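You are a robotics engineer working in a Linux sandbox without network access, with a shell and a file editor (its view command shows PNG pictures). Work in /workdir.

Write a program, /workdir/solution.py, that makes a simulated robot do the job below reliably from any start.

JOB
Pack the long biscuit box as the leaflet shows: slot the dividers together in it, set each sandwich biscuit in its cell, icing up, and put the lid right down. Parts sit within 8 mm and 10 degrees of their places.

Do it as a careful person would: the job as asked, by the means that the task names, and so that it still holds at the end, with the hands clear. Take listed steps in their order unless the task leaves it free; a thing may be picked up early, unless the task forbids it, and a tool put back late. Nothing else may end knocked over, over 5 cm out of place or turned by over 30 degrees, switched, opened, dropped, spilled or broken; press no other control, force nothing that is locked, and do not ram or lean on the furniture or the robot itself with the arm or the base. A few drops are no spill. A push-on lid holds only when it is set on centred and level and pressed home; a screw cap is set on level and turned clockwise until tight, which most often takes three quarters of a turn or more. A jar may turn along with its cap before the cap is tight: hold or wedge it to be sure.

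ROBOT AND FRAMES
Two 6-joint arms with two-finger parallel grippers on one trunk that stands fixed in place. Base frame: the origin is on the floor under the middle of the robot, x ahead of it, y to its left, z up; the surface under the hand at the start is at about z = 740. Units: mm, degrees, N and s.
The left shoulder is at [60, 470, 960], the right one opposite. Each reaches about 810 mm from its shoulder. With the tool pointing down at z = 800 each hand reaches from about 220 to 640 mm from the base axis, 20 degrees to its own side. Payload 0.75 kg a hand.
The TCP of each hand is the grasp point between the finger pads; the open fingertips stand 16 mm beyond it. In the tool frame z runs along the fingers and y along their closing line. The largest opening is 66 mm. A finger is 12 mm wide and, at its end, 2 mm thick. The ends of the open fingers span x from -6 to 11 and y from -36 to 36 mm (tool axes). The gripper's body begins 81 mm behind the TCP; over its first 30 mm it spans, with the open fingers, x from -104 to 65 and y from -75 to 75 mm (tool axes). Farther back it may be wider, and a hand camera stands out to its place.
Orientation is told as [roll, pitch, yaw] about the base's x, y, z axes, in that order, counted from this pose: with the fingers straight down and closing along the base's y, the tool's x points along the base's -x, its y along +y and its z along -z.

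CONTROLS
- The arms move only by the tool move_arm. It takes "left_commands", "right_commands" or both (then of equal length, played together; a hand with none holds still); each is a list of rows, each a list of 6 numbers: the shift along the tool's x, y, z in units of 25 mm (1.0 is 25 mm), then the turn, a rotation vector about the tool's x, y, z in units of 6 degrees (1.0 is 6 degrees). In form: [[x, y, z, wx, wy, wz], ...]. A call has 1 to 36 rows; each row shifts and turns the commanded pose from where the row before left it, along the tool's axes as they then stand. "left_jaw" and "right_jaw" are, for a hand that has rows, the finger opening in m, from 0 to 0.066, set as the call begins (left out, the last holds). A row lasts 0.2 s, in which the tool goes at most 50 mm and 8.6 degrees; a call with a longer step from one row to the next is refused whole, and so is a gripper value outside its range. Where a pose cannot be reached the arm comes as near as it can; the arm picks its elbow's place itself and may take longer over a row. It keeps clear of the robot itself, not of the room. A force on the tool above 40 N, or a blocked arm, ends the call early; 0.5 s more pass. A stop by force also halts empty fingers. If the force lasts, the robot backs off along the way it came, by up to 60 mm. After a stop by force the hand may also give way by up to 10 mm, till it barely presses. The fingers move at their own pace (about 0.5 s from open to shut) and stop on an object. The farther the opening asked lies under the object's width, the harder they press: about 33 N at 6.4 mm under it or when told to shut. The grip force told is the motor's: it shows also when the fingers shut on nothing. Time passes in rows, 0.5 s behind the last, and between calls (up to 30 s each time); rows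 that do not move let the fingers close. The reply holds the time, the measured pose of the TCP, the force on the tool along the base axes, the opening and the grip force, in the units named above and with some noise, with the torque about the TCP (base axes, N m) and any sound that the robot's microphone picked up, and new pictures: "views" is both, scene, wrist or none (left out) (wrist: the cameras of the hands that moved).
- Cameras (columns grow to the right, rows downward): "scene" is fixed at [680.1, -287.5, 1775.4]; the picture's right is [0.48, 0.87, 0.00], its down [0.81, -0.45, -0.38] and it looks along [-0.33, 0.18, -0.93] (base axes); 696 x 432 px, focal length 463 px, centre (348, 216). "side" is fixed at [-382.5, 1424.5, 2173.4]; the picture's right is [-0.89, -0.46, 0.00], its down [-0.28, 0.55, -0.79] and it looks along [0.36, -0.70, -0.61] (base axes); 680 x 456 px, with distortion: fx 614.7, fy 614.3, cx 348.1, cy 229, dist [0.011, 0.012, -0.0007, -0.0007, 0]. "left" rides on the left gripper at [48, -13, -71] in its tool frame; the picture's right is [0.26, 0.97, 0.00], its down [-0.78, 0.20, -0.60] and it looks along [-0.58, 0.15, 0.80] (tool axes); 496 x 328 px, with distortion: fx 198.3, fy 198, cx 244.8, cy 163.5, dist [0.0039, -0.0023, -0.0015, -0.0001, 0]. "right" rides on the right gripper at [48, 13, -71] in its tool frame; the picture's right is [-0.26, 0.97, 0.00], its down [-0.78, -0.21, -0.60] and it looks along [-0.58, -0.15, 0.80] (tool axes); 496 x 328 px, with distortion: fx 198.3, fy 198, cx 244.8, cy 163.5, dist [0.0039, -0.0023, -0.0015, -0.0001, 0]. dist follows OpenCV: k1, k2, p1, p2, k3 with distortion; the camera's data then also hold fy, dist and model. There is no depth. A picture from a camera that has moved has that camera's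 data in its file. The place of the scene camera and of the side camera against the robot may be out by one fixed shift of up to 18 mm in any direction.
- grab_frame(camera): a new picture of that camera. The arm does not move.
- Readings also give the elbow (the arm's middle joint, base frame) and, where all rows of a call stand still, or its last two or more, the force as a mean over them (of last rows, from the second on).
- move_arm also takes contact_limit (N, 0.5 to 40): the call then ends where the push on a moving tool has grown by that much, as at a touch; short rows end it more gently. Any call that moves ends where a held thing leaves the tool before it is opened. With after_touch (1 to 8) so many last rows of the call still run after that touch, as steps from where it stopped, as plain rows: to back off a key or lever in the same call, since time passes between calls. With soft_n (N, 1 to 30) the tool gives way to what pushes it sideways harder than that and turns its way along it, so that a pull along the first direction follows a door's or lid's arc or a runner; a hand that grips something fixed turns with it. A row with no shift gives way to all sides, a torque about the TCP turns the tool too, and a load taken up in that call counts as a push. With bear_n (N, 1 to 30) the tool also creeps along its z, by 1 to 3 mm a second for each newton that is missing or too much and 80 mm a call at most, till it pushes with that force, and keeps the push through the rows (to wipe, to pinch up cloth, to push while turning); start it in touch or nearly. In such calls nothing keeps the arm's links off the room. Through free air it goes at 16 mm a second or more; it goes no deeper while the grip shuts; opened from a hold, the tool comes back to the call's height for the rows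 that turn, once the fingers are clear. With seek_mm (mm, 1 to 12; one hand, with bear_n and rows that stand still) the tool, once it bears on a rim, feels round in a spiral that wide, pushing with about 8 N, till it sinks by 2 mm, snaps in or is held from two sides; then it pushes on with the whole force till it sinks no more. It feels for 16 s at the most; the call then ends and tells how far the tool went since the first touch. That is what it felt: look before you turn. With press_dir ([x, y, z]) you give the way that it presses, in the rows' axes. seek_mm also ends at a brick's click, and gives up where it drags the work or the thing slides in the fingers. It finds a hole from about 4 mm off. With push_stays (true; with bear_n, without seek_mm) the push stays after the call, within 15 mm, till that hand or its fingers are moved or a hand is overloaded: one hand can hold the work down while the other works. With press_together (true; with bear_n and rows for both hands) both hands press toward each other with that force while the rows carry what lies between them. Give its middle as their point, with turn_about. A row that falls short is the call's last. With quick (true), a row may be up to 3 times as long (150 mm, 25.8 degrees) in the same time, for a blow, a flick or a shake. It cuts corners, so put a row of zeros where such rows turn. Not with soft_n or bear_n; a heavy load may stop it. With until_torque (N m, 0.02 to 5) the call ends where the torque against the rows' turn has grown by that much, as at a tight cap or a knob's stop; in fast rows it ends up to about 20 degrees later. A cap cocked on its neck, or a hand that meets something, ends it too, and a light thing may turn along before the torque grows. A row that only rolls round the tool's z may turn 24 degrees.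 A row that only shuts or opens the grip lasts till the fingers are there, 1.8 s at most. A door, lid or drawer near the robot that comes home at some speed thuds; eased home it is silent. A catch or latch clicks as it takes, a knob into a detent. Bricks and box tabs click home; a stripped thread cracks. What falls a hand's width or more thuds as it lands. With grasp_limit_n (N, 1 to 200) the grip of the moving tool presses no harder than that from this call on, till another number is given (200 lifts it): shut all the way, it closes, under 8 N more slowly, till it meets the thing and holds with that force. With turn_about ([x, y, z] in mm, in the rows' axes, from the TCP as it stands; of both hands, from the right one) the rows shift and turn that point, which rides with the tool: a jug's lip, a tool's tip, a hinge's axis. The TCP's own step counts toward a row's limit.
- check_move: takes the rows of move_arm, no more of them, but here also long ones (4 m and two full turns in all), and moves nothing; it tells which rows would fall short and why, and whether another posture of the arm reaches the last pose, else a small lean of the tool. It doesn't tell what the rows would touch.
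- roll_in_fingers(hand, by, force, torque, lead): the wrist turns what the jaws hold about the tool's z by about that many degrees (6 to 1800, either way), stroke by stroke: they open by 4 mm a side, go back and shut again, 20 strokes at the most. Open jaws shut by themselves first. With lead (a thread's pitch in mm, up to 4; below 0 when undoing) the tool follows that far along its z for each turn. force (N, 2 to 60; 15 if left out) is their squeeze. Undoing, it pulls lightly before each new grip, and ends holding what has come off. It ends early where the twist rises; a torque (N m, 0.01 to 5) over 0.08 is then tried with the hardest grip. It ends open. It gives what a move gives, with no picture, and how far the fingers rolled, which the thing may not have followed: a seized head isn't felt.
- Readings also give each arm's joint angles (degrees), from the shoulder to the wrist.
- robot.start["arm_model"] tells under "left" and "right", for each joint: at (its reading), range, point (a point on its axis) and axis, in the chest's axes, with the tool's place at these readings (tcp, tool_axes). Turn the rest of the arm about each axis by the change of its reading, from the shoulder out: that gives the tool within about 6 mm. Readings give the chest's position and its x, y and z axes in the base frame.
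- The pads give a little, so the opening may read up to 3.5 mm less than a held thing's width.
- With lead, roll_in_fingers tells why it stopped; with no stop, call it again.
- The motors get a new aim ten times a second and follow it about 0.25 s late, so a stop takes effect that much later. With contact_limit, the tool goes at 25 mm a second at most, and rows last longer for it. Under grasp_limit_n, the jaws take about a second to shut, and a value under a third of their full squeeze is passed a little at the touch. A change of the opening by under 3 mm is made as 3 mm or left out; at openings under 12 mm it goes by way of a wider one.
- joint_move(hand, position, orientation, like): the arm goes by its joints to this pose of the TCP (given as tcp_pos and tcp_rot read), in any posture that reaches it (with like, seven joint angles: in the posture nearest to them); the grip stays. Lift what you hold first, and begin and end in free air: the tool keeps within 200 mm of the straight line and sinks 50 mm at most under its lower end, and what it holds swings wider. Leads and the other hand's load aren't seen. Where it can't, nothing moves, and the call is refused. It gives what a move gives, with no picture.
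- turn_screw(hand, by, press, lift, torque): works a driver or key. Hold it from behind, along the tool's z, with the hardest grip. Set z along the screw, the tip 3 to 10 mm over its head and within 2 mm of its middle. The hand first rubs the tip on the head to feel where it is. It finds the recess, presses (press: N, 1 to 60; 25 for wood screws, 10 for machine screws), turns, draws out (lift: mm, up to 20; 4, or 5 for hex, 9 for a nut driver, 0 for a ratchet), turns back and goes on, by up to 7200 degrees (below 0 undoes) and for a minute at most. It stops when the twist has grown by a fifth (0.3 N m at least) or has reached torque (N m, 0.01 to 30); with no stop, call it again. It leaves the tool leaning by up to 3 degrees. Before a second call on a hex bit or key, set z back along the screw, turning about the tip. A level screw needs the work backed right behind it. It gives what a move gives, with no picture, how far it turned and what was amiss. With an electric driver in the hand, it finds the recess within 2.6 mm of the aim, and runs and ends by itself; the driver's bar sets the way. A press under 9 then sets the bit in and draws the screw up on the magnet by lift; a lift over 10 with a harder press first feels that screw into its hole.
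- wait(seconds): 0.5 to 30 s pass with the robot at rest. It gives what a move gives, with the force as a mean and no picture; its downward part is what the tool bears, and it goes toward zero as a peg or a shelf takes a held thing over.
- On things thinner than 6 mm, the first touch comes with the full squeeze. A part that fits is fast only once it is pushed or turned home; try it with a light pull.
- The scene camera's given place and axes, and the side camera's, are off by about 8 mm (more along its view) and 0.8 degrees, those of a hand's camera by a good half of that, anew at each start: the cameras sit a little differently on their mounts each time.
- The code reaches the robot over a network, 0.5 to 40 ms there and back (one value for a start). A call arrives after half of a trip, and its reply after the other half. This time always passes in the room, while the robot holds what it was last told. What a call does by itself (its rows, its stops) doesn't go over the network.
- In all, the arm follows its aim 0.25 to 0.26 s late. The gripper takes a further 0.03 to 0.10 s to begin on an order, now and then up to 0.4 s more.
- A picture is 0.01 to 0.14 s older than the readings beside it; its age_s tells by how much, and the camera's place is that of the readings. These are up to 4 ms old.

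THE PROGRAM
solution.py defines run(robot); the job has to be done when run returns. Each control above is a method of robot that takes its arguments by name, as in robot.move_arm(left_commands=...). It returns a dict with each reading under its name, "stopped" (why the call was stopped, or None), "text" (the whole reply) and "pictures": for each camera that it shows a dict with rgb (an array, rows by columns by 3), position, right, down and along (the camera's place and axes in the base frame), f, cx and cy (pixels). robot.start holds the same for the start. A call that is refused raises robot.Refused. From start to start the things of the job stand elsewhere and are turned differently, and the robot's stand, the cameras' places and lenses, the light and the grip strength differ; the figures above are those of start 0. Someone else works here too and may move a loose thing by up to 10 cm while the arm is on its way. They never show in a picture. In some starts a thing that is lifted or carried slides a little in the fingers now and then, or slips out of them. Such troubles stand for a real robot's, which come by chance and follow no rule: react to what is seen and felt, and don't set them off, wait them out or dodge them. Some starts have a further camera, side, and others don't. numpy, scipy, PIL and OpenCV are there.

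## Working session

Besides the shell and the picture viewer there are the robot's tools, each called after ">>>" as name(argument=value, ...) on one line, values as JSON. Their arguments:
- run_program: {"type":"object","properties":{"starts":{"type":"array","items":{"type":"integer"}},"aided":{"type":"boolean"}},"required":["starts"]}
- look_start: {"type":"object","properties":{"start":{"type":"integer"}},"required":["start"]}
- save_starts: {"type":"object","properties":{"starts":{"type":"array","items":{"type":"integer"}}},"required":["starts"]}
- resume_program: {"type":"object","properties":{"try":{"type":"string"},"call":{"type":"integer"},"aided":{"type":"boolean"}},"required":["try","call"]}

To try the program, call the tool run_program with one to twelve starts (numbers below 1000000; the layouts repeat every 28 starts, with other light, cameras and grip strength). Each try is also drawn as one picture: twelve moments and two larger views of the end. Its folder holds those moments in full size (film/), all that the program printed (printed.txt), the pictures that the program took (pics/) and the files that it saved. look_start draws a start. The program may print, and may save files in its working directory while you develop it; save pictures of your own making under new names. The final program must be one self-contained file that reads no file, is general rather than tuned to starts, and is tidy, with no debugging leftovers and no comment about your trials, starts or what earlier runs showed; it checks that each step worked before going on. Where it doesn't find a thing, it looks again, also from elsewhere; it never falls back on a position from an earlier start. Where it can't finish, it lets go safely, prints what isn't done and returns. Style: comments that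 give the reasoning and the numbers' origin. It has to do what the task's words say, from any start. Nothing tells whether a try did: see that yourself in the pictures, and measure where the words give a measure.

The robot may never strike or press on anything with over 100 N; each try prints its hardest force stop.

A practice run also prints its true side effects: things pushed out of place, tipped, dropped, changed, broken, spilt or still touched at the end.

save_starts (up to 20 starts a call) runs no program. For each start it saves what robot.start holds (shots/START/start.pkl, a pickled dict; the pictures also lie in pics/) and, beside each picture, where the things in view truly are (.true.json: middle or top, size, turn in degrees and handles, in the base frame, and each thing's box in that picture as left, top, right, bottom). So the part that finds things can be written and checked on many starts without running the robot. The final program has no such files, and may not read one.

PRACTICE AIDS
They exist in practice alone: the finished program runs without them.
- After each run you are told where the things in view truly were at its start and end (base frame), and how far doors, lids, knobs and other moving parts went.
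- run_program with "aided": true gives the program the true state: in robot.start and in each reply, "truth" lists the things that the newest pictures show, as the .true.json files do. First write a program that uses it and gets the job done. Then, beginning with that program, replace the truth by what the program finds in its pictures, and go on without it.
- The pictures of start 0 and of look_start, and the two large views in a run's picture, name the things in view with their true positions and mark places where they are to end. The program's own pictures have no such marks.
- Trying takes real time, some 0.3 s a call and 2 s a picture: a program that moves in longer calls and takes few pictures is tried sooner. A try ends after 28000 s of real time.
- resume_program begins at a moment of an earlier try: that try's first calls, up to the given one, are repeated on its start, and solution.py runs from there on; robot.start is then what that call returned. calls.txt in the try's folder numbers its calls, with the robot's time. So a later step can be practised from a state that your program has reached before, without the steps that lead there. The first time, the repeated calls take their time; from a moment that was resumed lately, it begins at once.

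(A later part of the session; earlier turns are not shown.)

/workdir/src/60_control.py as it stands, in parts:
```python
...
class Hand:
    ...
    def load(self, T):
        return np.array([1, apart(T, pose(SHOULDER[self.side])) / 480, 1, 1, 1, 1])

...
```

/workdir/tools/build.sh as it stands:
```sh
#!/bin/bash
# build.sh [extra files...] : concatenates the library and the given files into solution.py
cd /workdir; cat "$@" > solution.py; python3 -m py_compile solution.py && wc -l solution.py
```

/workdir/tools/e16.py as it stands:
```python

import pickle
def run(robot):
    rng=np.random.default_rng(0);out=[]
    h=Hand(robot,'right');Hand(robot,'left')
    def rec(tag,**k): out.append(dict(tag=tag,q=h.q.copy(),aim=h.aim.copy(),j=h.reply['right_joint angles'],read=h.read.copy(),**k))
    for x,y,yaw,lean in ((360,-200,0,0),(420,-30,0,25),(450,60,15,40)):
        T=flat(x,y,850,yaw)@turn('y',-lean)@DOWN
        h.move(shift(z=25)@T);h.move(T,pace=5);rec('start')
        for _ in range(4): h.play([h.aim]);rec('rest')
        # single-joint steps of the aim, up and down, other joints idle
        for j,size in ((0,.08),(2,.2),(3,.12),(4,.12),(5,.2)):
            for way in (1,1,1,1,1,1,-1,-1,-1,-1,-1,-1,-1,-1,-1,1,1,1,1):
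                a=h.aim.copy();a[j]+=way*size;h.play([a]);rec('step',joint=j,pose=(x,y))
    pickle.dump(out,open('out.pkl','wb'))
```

>>> run_program(starts=[28])

```text
start 28: the program ran to its end; ended at 234 s after 305 calls; force stops 0; side effects: none; picture: runs/025_start28/film.png
truly, at the start (base frame, mm): long biscuit box middle [369.0, -132.0, 757.0], turned -98.0 degrees; long divider middle [331.0, -439.0, 759.0], turned -90.0 degrees; short divider middle [460.0, -364.0, 759.0], turned 0.0 degrees; short divider middle [461.0, -414.0, 759.0], turned 0.0 degrees; short divider middle [461.0, -464.0, 759.0], turned 0.0 degrees; short divider middle [461.0, -514.0, 759.0], turned 0.0 degrees; heart sandwich biscuit middle [370.0, 106.0, 754.0], turned -93.0 degrees; flower sandwich biscuit middle [311.0, 242.0, 754.0], turned -93.0 degrees; round sandwich biscuit middle [505.0, 165.0, 754.0], turned -93.0 degrees; heart sandwich biscuit middle [377.0, 238.0, 754.0], turned -93.0 degrees; flower sandwich biscuit middle [436.0, 103.0, 754.0], turned -93.0 degrees; flower sandwich biscuit middle [308.0, 176.0, 754.0], turned -93.0 degrees; heart sandwich biscuit middle [443.0, 234.0, 754.0], turned -93.0 degrees; round sandwich biscuit middle [502.0, 99.0, 754.0], turned -93.0 degrees; flower sandwich biscuit middle [374.0, 172.0, 754.0], turned -93.0 degrees; heart sandwich biscuit middle [304.0, 110.0, 754.0], turned -93.0 degrees
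truly, at the end (base frame, mm): long biscuit box middle [369.0, -132.0, 757.0], turned -98.0 degrees; long divider middle [331.0, -439.0, 759.0], turned -90.0 degrees; short divider middle [460.0, -364.0, 759.0], turned 0.0 degrees; short divider middle [461.0, -414.0, 759.0], turned 0.0 degrees; short divider middle [461.0, -464.0, 759.0], turned 0.0 degrees; short divider middle [461.0, -514.0, 759.0], turned 0.0 degrees; heart sandwich biscuit middle [370.0, 106.0, 754.0], turned -93.0 degrees; flower sandwich biscuit middle [311.0, 242.0, 754.0], turned -93.0 degrees; round sandwich biscuit middle [505.0, 165.0, 754.0], turned -93.0 degrees; heart sandwich biscuit middle [377.0, 238.0, 754.0], turned -93.0 degrees; flower sandwich biscuit middle [436.0, 103.0, 754.0], turned -93.0 degrees; flower sandwich biscuit middle [308.0, 176.0, 754.0], turned -93.0 degrees; heart sandwich biscuit middle [443.0, 234.0, 754.0], turned -93.0 degrees; round sandwich biscuit middle [502.0, 99.0, 754.0], turned -93.0 degrees; flower sandwich biscuit middle [374.0, 172.0, 754.0], turned -93.0 degrees; heart sandwich biscuit middle [304.0, 110.0, 754.0], turned -93.0 degrees
```

```bash
cd /workdir && cat > tools/t25.py <<'E'
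import pickle,numpy as np,cv2
np.set_printoptions(suppress=True,precision=2,linewidth=200)
O=pickle.load(open('runs/025_start28/out.pkl','rb'))
for o in O[:5]: print(o['tag'],o['q'],o['j'],o['read'][:3,3])
prev=None
import itertools
for k,g in itertools.groupby(enumerate(O),key=lambda e:(e[1]['tag'],e[1].get('joint'),e[1].get('pose'))):
    g=list(g)
    if k[0]!='step': continue
    j=k[1];i0=g[0][0]-1;jj=[0,1,3,4,5,6][j]
    print(k[1:],'aim-q at start %.2f'%(O[i0]['aim'][j]-O[i0]['q'][j]))
    print('  aim',' '.join('%5.2f'%(o['aim'][j]-O[i0]['aim'][j]) for _,o in g))
    print('  q  ',' '.join('%5.2f'%(o['q'][j]-O[i0]['q'][j]) for _,o in g))
    print('  rd ',' '.join('%5.1f'%(o['j'][jj]-O[i0]['j'][jj]) for _,o in g), ' others drift',np.array(O[g[-1][0]]['q']-O[i0]['q']))
E
python3 tools/t25.py
```

```text
start [ 41.97  20.14 104.6   -0.01  55.4   42.08] [41.9, 20.2, 0.0, 104.6, 0.1, 55.4, 42.0] [ 361.3 -199.   850.4]
rest [ 41.95  20.18 104.56   0.07  55.48  42.01] [42.0, 20.2, 0.0, 104.6, 0.1, 55.4, 42.0] [ 361.2 -199.   850.3]
rest [ 41.95  20.18 104.6    0.07  55.43  42.01] [42.0, 20.2, 0.0, 104.6, 0.1, 55.4, 42.0] [ 361.1 -199.1  850.1]
rest [ 41.97  20.17 104.65   0.07  55.4   42.03] [42.0, 20.2, 0.0, 104.6, 0.1, 55.4, 42.0] [ 360.9 -199.1  850. ]
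rest [ 41.97  20.16 104.69   0.07  55.37  42.02] [42.0, 20.2, 0.0, 104.6, 0.1, 55.4, 42.0] [ 360.8 -199.2  849.9]
(0, (360, -200)) aim-q at start 0.26
  aim  0.08  0.16  0.24  0.32  0.40  0.48  0.40  0.32  0.24  0.16  0.08  0.00 -0.08 -0.16 -0.24 -0.16 -0.08  0.00  0.08
  q    0.01  0.26  0.31  0.29  0.30  0.32  0.32  0.33  0.32  0.33  0.33  0.33  0.32  0.29  0.16  0.16  0.16  0.19  0.22
  rd    0.0   0.2   0.2   0.2   0.3   0.3   0.3   0.3   0.3   0.3   0.3   0.3   0.3   0.3   0.1   0.1   0.1   0.1   0.2  others drift [ 0.22  0.08  0.55 -0.27 -0.43  0.28]
(2, (360, -200)) aim-q at start -0.33
  aim  0.20  0.40  0.60  0.80  1.00  1.20  1.00  0.80  0.60  0.40  0.20  0.00 -0.20 -0.40 -0.60 -0.40 -0.20  0.00  0.20
  q    0.11  0.08  0.10  0.61  0.91  1.19  1.22  1.24  1.20  1.17  1.01  0.90  0.52  0.12  0.02 -0.06  0.04 -0.00  0.05
  rd    0.0   0.0   0.1   0.5   0.8   1.1   1.1   1.1   1.1   1.1   0.9   0.8   0.4   0.1  -0.1  -0.1  -0.1  -0.1  -0.1  others drift [ 0.13  0.01  0.05  0.25  0.02 -0.42]
(3, (360, -200)) aim-q at start -0.09
  aim  0.12  0.24  0.36  0.48  0.60  0.72  0.60  0.48  0.36  0.24  0.12 -0.00 -0.12 -0.24 -0.36 -0.24 -0.12 -0.00  0.12
  q    0.00  0.10  0.18  0.18  0.25  0.52  0.52  0.61  0.61  0.43  0.43  0.44  0.44 -0.45 -0.35 -0.35 -0.27 -0.27 -0.27
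  rd    0.0   0.1   0.2   0.2   0.2   0.6   0.6   0.6   0.6   0.4   0.4   0.4   0.4  -0.5  -0.3  -0.3  -0.3  -0.3  -0.3  others drift [-0.02  0.09  0.08 -0.27  0.03  0.24]
(4, (360, -200)) aim-q at start -0.14
  aim  0.12  0.24  0.36  0.48  0.60  0.72  0.60  0.48  0.36  0.24  0.12  0.00 -0.12 -0.24 -0.36 -0.24 -0.12  0.00  0.12
  q   -0.01 -0.03 -0.06  0.43  0.43  0.40  0.48  0.47  0.54  0.33  0.33 -0.08 -0.08 -0.10 -0.54 -0.59 -0.08  0.01  0.01
  rd    0.0   0.0   0.0   0.4   0.4   0.4   0.5   0.5   0.6   0.4   0.4  -0.1  -0.1  -0.1  -0.5  -0.6  -0.1   0.0   0.0  others drift [0.01 0.04 0.03 0.26 0.01 0.06]
(5, (360, -200)) aim-q at start -0.15
  aim  0.20  0.40  0.60  0.80  1.00  1.20  1.00  0.80  0.60  0.40  0.20  0.00 -0.20 -0.40 -0.60 -0.40 -0.20  0.00  0.20
  q   -0.00 -0.00 -0.00  0.68  0.59  0.60  0.59  0.59  0.60  0.10  0.10  0.11  0.00  0.00 -0.00  0.01  0.01 -0.12 -0.02
  rd    0.0   0.0   0.0   0.6   0.6   0.6   0.6   0.6   0.6   0.1   0.1   0.1   0.0   0.0   0.0   0.0   0.0   0.0   0.0  others drift [ 0.02 -0.01  0.19 -0.1   0.03 -0.02]
(0, (420, -30)) aim-q at start -0.01
  aim  0.08  0.16  0.24  0.32  0.40  0.48  0.40  0.32  0.24  0.16  0.08  0.00 -0.08 -0.16 -0.24 -0.16 -0.08  0.00  0.08
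  q    0.02  0.00  0.03  0.03  0.19  0.20  0.21  0.19  0.21  0.20  0.20  0.13  0.10 -0.08 -0.13 -0.14 -0.13 -0.14 -0.14
  rd    0.0   0.0   0.0   0.0   0.2   0.2   0.2   0.2   0.2   0.2   0.2   0.1   0.1  -0.1  -0.1  -0.1  -0.1  -0.1  -0.1  others drift [-0.14  0.09  0.56 -0.39 -0.41  0.05]
(2, (420, -30)) aim-q at start -0.72
  aim  0.20  0.40  0.60  0.80  1.00  1.20  1.00  0.80  0.60  0.40  0.20  0.00 -0.20 -0.40 -0.60 -0.40 -0.20  0.00  0.20
  q   -0.11  0.01  0.18  0.34  0.81  0.79  0.81  0.85  0.78  0.83  0.81  0.75  0.25 -0.07 -0.19 -0.22 -0.21 -0.02 -0.13
  rd    0.0   0.0   0.3   0.5   0.9   0.9   0.9   0.9   0.9   0.9   0.8   0.8   0.4   0.0  -0.1  -0.1  -0.1   0.1   0.1  others drift [ 0.11  0.1  -0.13 -0.05  0.16  0.11]
(3, (420, -30)) aim-q at start -0.01
  aim  0.12  0.24  0.36  0.48  0.60  0.72  0.60  0.48  0.36  0.24  0.12  0.00 -0.12 -0.24 -0.36 -0.24 -0.12  0.00  0.12
  q   -0.00  0.35  0.34  0.33  0.34  0.33  0.32  0.45  0.41  0.40  0.39  0.16  0.04  0.04  0.03  0.03  0.02  0.08  0.08
  rd    0.0   0.4   0.4   0.4   0.4   0.4   0.4   0.4   0.5   0.5   0.5   0.2   0.1   0.1   0.1   0.1   0.1   0.2   0.2  others drift [ 0.03 -0.08  0.45  0.08 -0.16  0.11]
(4, (420, -30)) aim-q at start 0.03
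  aim  0.12  0.24  0.36  0.48  0.60  0.72  0.60  0.48  0.36  0.24  0.12  0.00 -0.12 -0.24 -0.36 -0.24 -0.12  0.00  0.12
  q    0.00  0.00  0.03 -0.04  0.44  0.43  0.68  0.68  0.35  0.35  0.45  0.21  0.07  0.09  0.07 -0.06 -0.06 -0.28 -0.46
  rd    0.0   0.0   0.0   0.0   0.4   0.4   0.5   0.5   0.3   0.3   0.4   0.0   0.0   0.0  -0.1  -0.2  -0.2  -0.3  -0.4  others drift [ 0.02 -0.    0.11  0.13 -0.46 -0.01]
(5, (420, -30)) aim-q at start -0.12
  aim  0.20  0.40  0.60  0.80  1.00  1.20  1.00  0.80  0.60  0.40  0.20  0.00 -0.20 -0.40 -0.60 -0.40 -0.20  0.00  0.20
  q   -0.10 -0.10  0.53  0.63  0.63  1.13  0.89  0.88  0.88  0.57  0.59  0.50 -0.11 -0.56 -0.57 -0.58 -0.51 -0.52 -0.52
  rd    0.0   0.0   0.7   0.7   0.7   1.3   0.9   0.9   0.9   0.6   0.6   0.6  -0.1  -0.5  -0.5  -0.5  -0.4  -0.4  -0.4  others drift [-0.01  0.12 -0.3   0.14  0.54 -0.52]
(0, (450, 60)) aim-q at start 0.24
  aim  0.08  0.16  0.24  0.32  0.40  0.48  0.40  0.32  0.24  0.16  0.08  0.00 -0.08 -0.16 -0.24 -0.16 -0.08  0.00  0.08
  q    0.04  0.19  0.30  0.29  0.42  0.46  0.47  0.47  0.47  0.47  0.46  0.41  0.38  0.24  0.15  0.13  0.13  0.12  0.12
  rd    0.0   0.1   0.3   0.3   0.4   0.4   0.5   0.5   0.5   0.5   0.5   0.4   0.4   0.3   0.1   0.1   0.1   0.1   0.1  others drift [ 0.12  0.18  0.62 -0.22 -0.22  0.53]
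(2, (450, 60)) aim-q at start -0.75
  aim  0.20  0.40  0.60  0.80  1.00  1.20  1.00  0.80  0.60  0.40  0.20  0.00 -0.20 -0.40 -0.60 -0.40 -0.20  0.00  0.20
  q    0.45  0.48  0.55  0.76  0.69  1.16  1.23  1.17  1.07  0.90  0.95  0.44  0.13 -0.32 -0.52 -0.56 -0.44 -0.34 -0.27
  rd    0.5   0.6   0.6   0.6   0.6   1.1   1.2   1.2   1.1   1.0   1.0   0.5   0.0  -0.3  -0.4  -0.4  -0.4  -0.2  -0.2  others drift [ 0.04  0.05 -0.27 -0.11  0.08  0.31]
(3, (450, 60)) aim-q at start -0.25
  aim  0.12  0.24  0.36  0.48  0.60  0.72  0.60  0.48  0.36  0.24  0.12  0.00 -0.12 -0.24 -0.36 -0.24 -0.12  0.00  0.12
  q   -0.02  0.03 -0.18 -0.22 -0.05  0.28  0.22  0.36  0.35 -0.02  0.13  0.28  0.25  0.27  0.29  0.30  0.17  0.20  0.23
  rd    0.0   0.0   0.0   0.0   0.0   0.4   0.4   0.4   0.5   0.1   0.2   0.3   0.3   0.3   0.3   0.3   0.3   0.3   0.2  others drift [ 0.06  0.06  0.35  0.23  0.15 -0.46]
(4, (450, 60)) aim-q at start -0.30
  aim  0.12  0.24  0.36  0.48  0.60  0.72  0.60  0.48  0.36  0.24  0.12  0.00 -0.12 -0.24 -0.36 -0.24 -0.12  0.00  0.12
  q   -0.22 -0.32 -0.17 -0.17  0.00 -0.03  0.10  0.23  0.30  0.50  0.16 -0.16 -0.43 -0.05 -0.45 -0.59 -0.52 -0.55 -0.46
  rd   -0.1  -0.2  -0.1   0.0   0.0   0.1   0.2   0.3   0.3   0.5   0.2  -0.2  -0.3  -0.1  -0.5  -0.6  -0.5  -0.6  -0.5  others drift [ 0.06  0.05  0.29 -0.35 -0.46  0.36]
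(5, (450, 60)) aim-q at start -0.10
  aim  0.20  0.40  0.60  0.80  1.00  1.20  1.00  0.80  0.60  0.40  0.20  0.00 -0.20 -0.40 -0.60 -0.40 -0.20  0.00  0.20
  q    0.08  0.45  0.45  0.45  0.43  0.48  0.59  0.59  0.67  0.53  0.13  0.25  0.23 -0.05  0.01  0.02 -0.15  0.12  0.03
  rd    0.0   0.4   0.4   0.4   0.5   0.5   0.7   0.7   0.7   0.6   0.2   0.2   0.2   0.0   0.0   0.0  -0.1   0.1   0.1  others drift [ 0.01  0.02 -0.17  0.22  0.38  0.03]
```

```bash
cd /workdir && sed -e 's/h.play(\[a\]);rec/h.play([a+(0,0,0,0,0,2.),a]);rec/' -e 's/for j,size in ((0,.08),(2,.2),(3,.12),(4,.12),(5,.2))/for j,size in ((0,.08),(1,.3),(2,.2),(3,.12),(4,.12))/' tools/e16.py > tools/e17.py && tools/build.sh src/[1-6]*.py tools/e17.py
```

```text
811 solution.py
```

>>> run_program(starts=[28])

```text
start 28: the program ran to its end; ended at 294 s after 305 calls; force stops 0; side effects: none; picture: runs/026_start28/film.png
truly, at the start (base frame, mm): long biscuit box middle [369.0, -132.0, 757.0], turned -98.0 degrees; long divider middle [331.0, -439.0, 759.0], turned -90.0 degrees; short divider middle [460.0, -364.0, 759.0], turned 0.0 degrees; short divider middle [461.0, -414.0, 759.0], turned 0.0 degrees; short divider middle [461.0, -464.0, 759.0], turned 0.0 degrees; short divider middle [461.0, -514.0, 759.0], turned 0.0 degrees; heart sandwich biscuit middle [370.0, 106.0, 754.0], turned -93.0 degrees; flower sandwich biscuit middle [311.0, 242.0, 754.0], turned -93.0 degrees; round sandwich biscuit middle [505.0, 165.0, 754.0], turned -93.0 degrees; heart sandwich biscuit middle [377.0, 238.0, 754.0], turned -93.0 degrees; flower sandwich biscuit middle [436.0, 103.0, 754.0], turned -93.0 degrees; flower sandwich biscuit middle [308.0, 176.0, 754.0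], turned -93.0 degrees; heart sandwich biscuit middle [443.0, 234.0, 754.0], turned -93.0 degrees; round sandwich biscuit middle [502.0, 99.0, 754.0], turned -93.0 degrees; flower sandwich biscuit middle [374.0, 172.0, 754.0], turned -93.0 degrees; heart sandwich biscuit middle [304.0, 110.0, 754.0], turned -93.0 degrees
truly, at the end (base frame, mm): long biscuit box middle [369.0, -132.0, 757.0], turned -98.0 degrees; long divider middle [331.0, -439.0, 759.0], turned -90.0 degrees; short divider middle [460.0, -364.0, 759.0], turned 0.0 degrees; short divider middle [461.0, -414.0, 759.0], turned 0.0 degrees; short divider middle [461.0, -464.0, 759.0], turned 0.0 degrees; short divider middle [461.0, -514.0, 759.0], turned 0.0 degrees; heart sandwich biscuit middle [370.0, 106.0, 754.0], turned -93.0 degrees; flower sandwich biscuit middle [311.0, 242.0, 754.0], turned -93.0 degrees; round sandwich biscuit middle [505.0, 165.0, 754.0], turned -93.0 degrees; heart sandwich biscuit middle [377.0, 238.0, 754.0], turned -93.0 degrees; flower sandwich biscuit middle [436.0, 103.0, 754.0], turned -93.0 degrees; flower sandwich biscuit middle [308.0, 176.0, 754.0], turned -93.0 degrees; heart sandwich biscuit middle [443.0, 234.0, 754.0], turned -93.0 degrees; round sandwich biscuit middle [502.0, 99.0, 754.0], turned -93.0 degrees; flower sandwich biscuit middle [374.0, 172.0, 754.0], turned -93.0 degrees; heart sandwich biscuit middle [304.0, 110.0, 754.0], turned -93.0 degrees
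```

```bash
cd /workdir && sed -i 's/025_start28/026_start28/' tools/t25.py && python3 tools/t25.py | grep -v '^  q ' | tail -n +6
```

```text
(0, (360, -200)) aim-q at start -0.07
  aim  0.08  0.16  0.24  0.32  0.40  0.48  0.40  0.32  0.24  0.16  0.08  0.00 -0.08 -0.16 -0.24 -0.16 -0.08  0.00  0.08
  rd    0.0   0.0   0.0   0.0   0.0   0.2   0.2   0.2   0.2   0.2   0.2   0.2   0.0   0.0  -0.2  -0.2  -0.2  -0.2  -0.2  others drift [-0.17  0.12  0.41  0.17 -0.38  0.63]
(1, (360, -200)) aim-q at start -0.70
  aim  0.30  0.60  0.90  1.20  1.50  1.80  1.50  1.20  0.90  0.60  0.30  0.00 -0.30 -0.60 -0.90 -0.60 -0.30  0.00  0.30
  rd    0.1   0.2   0.7   0.9   1.2   1.5   1.5   1.5   1.5   1.4   1.1   0.9   0.4   0.2   0.0   0.0  -0.1  -0.1   0.0  others drift [ 0.15 -0.02  0.13  0.14  0.32 -0.53]
(2, (360, -200)) aim-q at start -0.45
  aim  0.20  0.40  0.60  0.80  1.00  1.20  1.00  0.80  0.60  0.40  0.20  0.00 -0.20 -0.40 -0.60 -0.40 -0.20  0.00  0.20
  rd    0.0   0.1   0.1   0.4   0.5   0.8   0.8   0.8   0.8   0.7   0.5   0.3   0.3   0.1  -0.3  -0.3  -0.3  -0.2  -0.1  others drift [ 0.    0.3  -0.17 -0.07 -0.35 -0.15]
(3, (360, -200)) aim-q at start -0.01
  aim  0.12  0.24  0.36  0.48  0.60  0.72  0.60  0.48  0.36  0.24  0.12  0.00 -0.12 -0.24 -0.36 -0.24 -0.12  0.00  0.12
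  rd    0.2   0.5   0.4   0.7   0.8   0.9   0.6   0.7   0.4   0.3   0.1   0.0  -0.1  -0.3  -0.3  -0.1  -0.2   0.1   0.2  others drift [-0.02  0.03  0.31  0.14  0.09 -0.1 ]
(4, (360, -200)) aim-q at start 0.01
  aim  0.12  0.24  0.36  0.48  0.60  0.72  0.60  0.48  0.36  0.24  0.12  0.00 -0.12 -0.24 -0.36 -0.24 -0.12  0.00  0.12
  rd    0.0   0.1  -0.1   0.5   0.7   0.8   0.6   0.5   0.4   0.3   0.3   0.2  -0.2  -0.5  -0.3  -0.4  -0.5  -0.2  -0.1  others drift [-0.03  0.02  0.08 -0.16 -0.11  0.67]
(0, (420, -30)) aim-q at start 0.29
  aim  0.08  0.16  0.24  0.32  0.40  0.48  0.40  0.32  0.24  0.16  0.08  0.00 -0.08 -0.16 -0.24 -0.16 -0.08  0.00  0.08
  rd    0.2   0.3   0.3   0.4   0.4   0.5   0.5   0.5   0.6   0.6   0.5   0.4   0.4   0.3   0.1   0.1   0.1   0.1   0.1  others drift [ 0.12  0.11  0.12 -0.29  0.02  0.63]
(1, (420, -30)) aim-q at start -0.91
  aim  0.30  0.60  0.90  1.20  1.50  1.80  1.50  1.20  0.90  0.60  0.30  0.00 -0.30 -0.60 -0.90 -0.60 -0.30  0.00  0.30
  rd    0.0   0.1   0.4   1.0   1.2   1.3   1.3   1.3   1.3   1.3   1.3   1.0   0.7   0.6   0.1   0.1   0.1   0.1   0.1  others drift [ 0.18  0.19  0.15 -0.09 -0.03 -0.12]
(2, (420, -30)) aim-q at start -0.46
  aim  0.20  0.40  0.60  0.80  1.00  1.20  1.00  0.80  0.60  0.40  0.20  0.00 -0.20 -0.40 -0.60 -0.40 -0.20  0.00  0.20
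  rd    0.0   0.0   0.5   0.9   0.8   1.0   1.0   0.7   0.7   0.5   0.5   0.4   0.2  -0.1  -0.4  -0.5  -0.5  -0.5  -0.2  others drift [ 0.04  0.08 -0.05 -0.04  0.05  0.43]
(3, (420, -30)) aim-q at start -0.08
  aim  0.12  0.24  0.36  0.48  0.60  0.72  0.60  0.48  0.36  0.24  0.12  0.00 -0.12 -0.24 -0.36 -0.24 -0.12  0.00  0.12
  rd    0.2   0.4   0.1   0.4   0.7   0.7   0.5   0.5   0.2   0.1   0.1   0.1   0.0  -0.3  -0.4  -0.2  -0.1   0.2   0.0  others drift [-0.    0.04  0.37  0.05 -0.15  0.03]
(4, (420, -30)) aim-q at start -0.04
  aim  0.12  0.24  0.36  0.48  0.60  0.72  0.60  0.48  0.36  0.24  0.12  0.00 -0.12 -0.24 -0.36 -0.24 -0.12  0.00  0.12
  rd    0.2   0.1   0.3   0.3   0.9   0.8   0.8   0.4   0.6   0.0  -0.1   0.2  -0.2  -0.1   0.0   0.1   0.1   0.4   0.0  others drift [-0.    0.09 -0.13  0.18 -0.07 -0.21]
(0, (450, 60)) aim-q at start 0.34
  aim  0.08  0.16  0.24  0.32  0.40  0.48  0.40  0.32  0.24  0.16  0.08  0.00 -0.08 -0.16 -0.24 -0.16 -0.08  0.00  0.08
  rd    0.2   0.2   0.3   0.3   0.5   0.5   0.5   0.5   0.5   0.5   0.5   0.5   0.5   0.3   0.2   0.2   0.2   0.2   0.2  others drift [ 0.26  0.39  0.23 -0.4   0.13  0.68]
(1, (450, 60)) aim-q at start -1.02
  aim  0.30  0.60  0.90  1.20  1.50  1.80  1.50  1.20  0.90  0.60  0.30  0.00 -0.30 -0.60 -0.90 -0.60 -0.30  0.00  0.30
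  rd    0.0   0.2   0.6   0.9   1.2   1.4   1.4   1.4   1.4   1.4   1.4   1.3   1.1   0.6   0.5   0.5   0.5   0.5   0.5  others drift [ 0.05  0.45  0.09  0.23  0.42 -0.25]
(2, (450, 60)) aim-q at start -0.69
  aim  0.20  0.40  0.60  0.80  1.00  1.20  1.00  0.80  0.60  0.40  0.20  0.00 -0.20 -0.40 -0.60 -0.40 -0.20  0.00  0.20
  rd    0.0   0.0   0.0   0.3   0.6   0.7   0.7   0.7   0.7   0.7   0.3   0.1  -0.2  -0.3  -0.3  -0.1  -0.2  -0.1  -0.1  others drift [ 0.06 -0.09  0.06 -0.07 -0.35 -0.23]
(3, (450, 60)) aim-q at start -0.22
  aim  0.12  0.24  0.36  0.48  0.60  0.72  0.60  0.48  0.36  0.24  0.12  0.00 -0.12 -0.24 -0.36 -0.24 -0.12  0.00  0.12
  rd    0.1   0.2   0.4   0.4   0.5   0.6   0.2   0.4   0.1  -0.1  -0.1  -0.2  -0.2  -0.2  -0.6  -0.6  -0.2  -0.5   0.0  others drift [ 0.05  0.01  0.32  0.01 -0.08  0.42]
(4, (450, 60)) aim-q at start 0.06
  aim  0.12  0.24  0.36  0.48  0.60  0.72  0.60  0.48  0.36  0.24  0.12  0.00 -0.12 -0.24 -0.36 -0.24 -0.12  0.00  0.12
  rd    0.1   0.1   0.1   0.6   0.7   0.6   0.9   0.1   0.5   0.4   0.1   0.3  -0.2  -0.1  -0.3  -0.1  -0.2   0.1   0.1  others drift [-0.03  0.03 -0.14  0.45  0.13 -0.44]
```

```bash
cd /workdir && n=$(grep -n "heart isn't where" runs/024_start33/log.txt | head -1 | cut -d: -f1); awk -v n=$n 'NR>=n-22 && NR<=n+75' runs/024_start33/log.txt | cut -c1-140 | sed 's/ sag .*//; s/ off \[.*//' | grep -v "^      mv"
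```

```text
   fit 99 locate flower m72 s1.00 pic 42 
      -> flower [442.4 180.7 744.0] yaw 5.50 tilt 0.00 0.00
   fit 100 locate round biscuit m68 s0.94 pic 42 
      -> round biscuit [643.9 129.4 744.0] yaw 13.05 tilt 0.00 0.00
look 43 left t=320.3 open 66.0 [462.8 141.7 901.7] yaw 0.45 tilt -0.05 -4.90
   fit 101 locate heart m66 s0.92 pic 43 
      -> heart [516.7 53.3 744.0] yaw 7.11 tilt 0.00 0.00
   fit 102 locate flower m69 s0.96 pic 43 
      -> flower [512.7 119.6 744.0] yaw 5.06 tilt 0.00 0.00
   fit 103 locate round biscuit m58 s0.98 pic 43 
      -> round biscuit [649.2 63.3 744.0] yaw 12.52 tilt 0.00 0.00
look 44 left t=323.4 open 66.0 [456.0 89.4 890.3] yaw 24.93 tilt 0.25 -14.89
look 45 left t=328.3 open 66.0 [497.3 159.8 904.0] yaw -55.25 tilt 0.10 -4.85
   fit 104 locate flower m69 s0.96 pic 45 
      -> flower [579.4 58.0 744.0] yaw 4.38 tilt 0.00 0.00
look 46 right t=336.1 open 65.5 [458.8 47.4 789.5] yaw 49.76 tilt 0.11 -28.27
   fit 105 locate heart m19 s0.26 pic 46 
TROUBLE the heart isn't where it was
look 47 left t=343.5 open 66.0 [375.2 44.3 921.4] yaw 4.84 tilt 0.23 -9.67
   fit 106 locate heart m72 s1.00 pic 47 
      -> heart [453.4 50.7 740.1] yaw 4.66 tilt 0.00 0.00
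look 48 right t=350.9 open 65.5 [458.8 48.2 786.0] yaw 48.41 tilt 0.14 -27.66
   fit 107 locate heart m63 s0.88 pic 48 
      -> heart [444.8 50.9 743.9] yaw 6.23 tilt 0.00 0.00
look 49 right t=353.9 open 65.5 [451.0 51.2 793.6] yaw 50.10 tilt 0.12 -28.32
   fit 108 locate heart m64 s0.89 pic 49 
      -> heart [444.5 50.6 743.7] yaw 6.83 tilt 0.00 0.00
shut right 31.7 2.9 [451.1 51.2 757.8] yaw 50.60 tilt 0.18 -28.53
look 50 right t=368.4 open 31.7 [511.1 -45.9 804.9] yaw 46.34 tilt -0.25 -28.69
   fit 109 <genexpr> heart m34 s0.76 pic 50 [ 1.02 -0.76  0.26 -0.07 -0.41 -0.99]
   fit 110 <genexpr> heart m46 s0.77 pic 50 [-3.69 -1.68  9.13 -0.93 -5.13 -1.72]
   fit 111 locate box m131 s0.96 pic 50 
      -> box [486.0 -146.7 739.7] yaw 1.86 tilt 0.00 0.00
   IN BOX heart [25.0 101.4 51.2] yaw 1.13 tilt 0.66 -1.38
look 51 right t=382.9 open 65.8 [513.9 -44.3 790.9] yaw 45.17 tilt -0.07 -27.41
   fit 112 locate box m106 s0.75 pic 51 
      -> box [487.7 -149.0 739.7] yaw 2.20 tilt 0.00 0.00
   fit 113 measure heart m32 s0.44 pic 51 [-0.94 -0.13 -0.13  0.39  0.11 -1.22]
   fit 114 measure heart m5 s0.07 pic 51 [-0.54  0.06 -0.12 -0.01 -0.12 -0.54]
   MEASURED heart None
look 52 right t=386.0 open 65.8 [472.6 -55.0 841.2] yaw 15.00 tilt 0.15 -15.23
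   fit 115 locate box m277 s0.88 pic 52 
      -> box [489.9 -147.8 739.8] yaw 1.79 tilt 0.00 0.00
   fit 116 measure heart m46 s0.64 pic 52 [ 0.68  0.43  0.2  -0.02 -0.05 -0.68]
   fit 117 measure heart m42 s0.58 pic 52 [-3.63 -0.22 -1.17  0.01 -1.09 -0.62]
   MEASURED heart [0.7 0.4 0.2] yaw -0.68 tilt -0.02 -0.05
   fit 118 measure short divider m43 s0.84 pic 52 [-0.37 -0.25 -0.07 -0.19 -0.02 -3.72]
   fit 119 measure short divider m37 s0.69 pic 52 [-0.44  0.57 -0.22 -0.07  0.03 -3.75]
   fit 120 measure short divider m39 s0.76 pic 52 [-0.26 -0.37 -0.07 -0.27  0.09  8.23]
   fit 121 measure short divider m46 s0.96 pic 52 [ -0.43  -0.08  -0.07  -0.03  -0.17 -15.65]
   MEASURED short divider [-0.4 -0.2 -0.1] yaw -3.65 tilt -0.01 -0.17
look 53 right t=388.9 open 65.8 [327.0 -14.5 915.5] yaw 14.69 tilt 0.14 -4.88
look 54 left t=395.6 open 66.0 [328.3 15.1 908.1] yaw -14.62 tilt 0.31 -4.65
look 55 left t=400.1 open 66.0 [440.9 178.5 786.6] yaw -84.70 tilt -0.30 -6.63
   fit 122 locate flower m63 s0.88 pic 55 
      -> flower [440.2 180.5 744.0] yaw 5.07 tilt 0.00 0.00
shut left 31.4 3.6 [441.0 177.8 755.2] yaw -85.31 tilt 0.07 -7.11
look 56 left t=415.3 open 31.4 [380.1 -10.6 797.5] yaw -59.99 tilt -0.21 -6.44
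   fit 123 <genexpr> flower m32 s0.70 pic 56 [-0.37 -0.22 -0.1  -0.26 -0.75 -0.83]
   fit 124 <genexpr> flower m53 s0.91 pic 56 [ -5.99   0.77   7.68   2.84 -12.08   0.63]
look 57 right t=429.4 open 65.8 [379.4 -8.5 784.1] yaw 60.08 tilt 0.17 -13.59
   fit 125 locate flower m68 s0.94 pic 57 
      -> flower [377.4 -3.9 740.0] yaw 32.71 tilt 0.00 0.00
```

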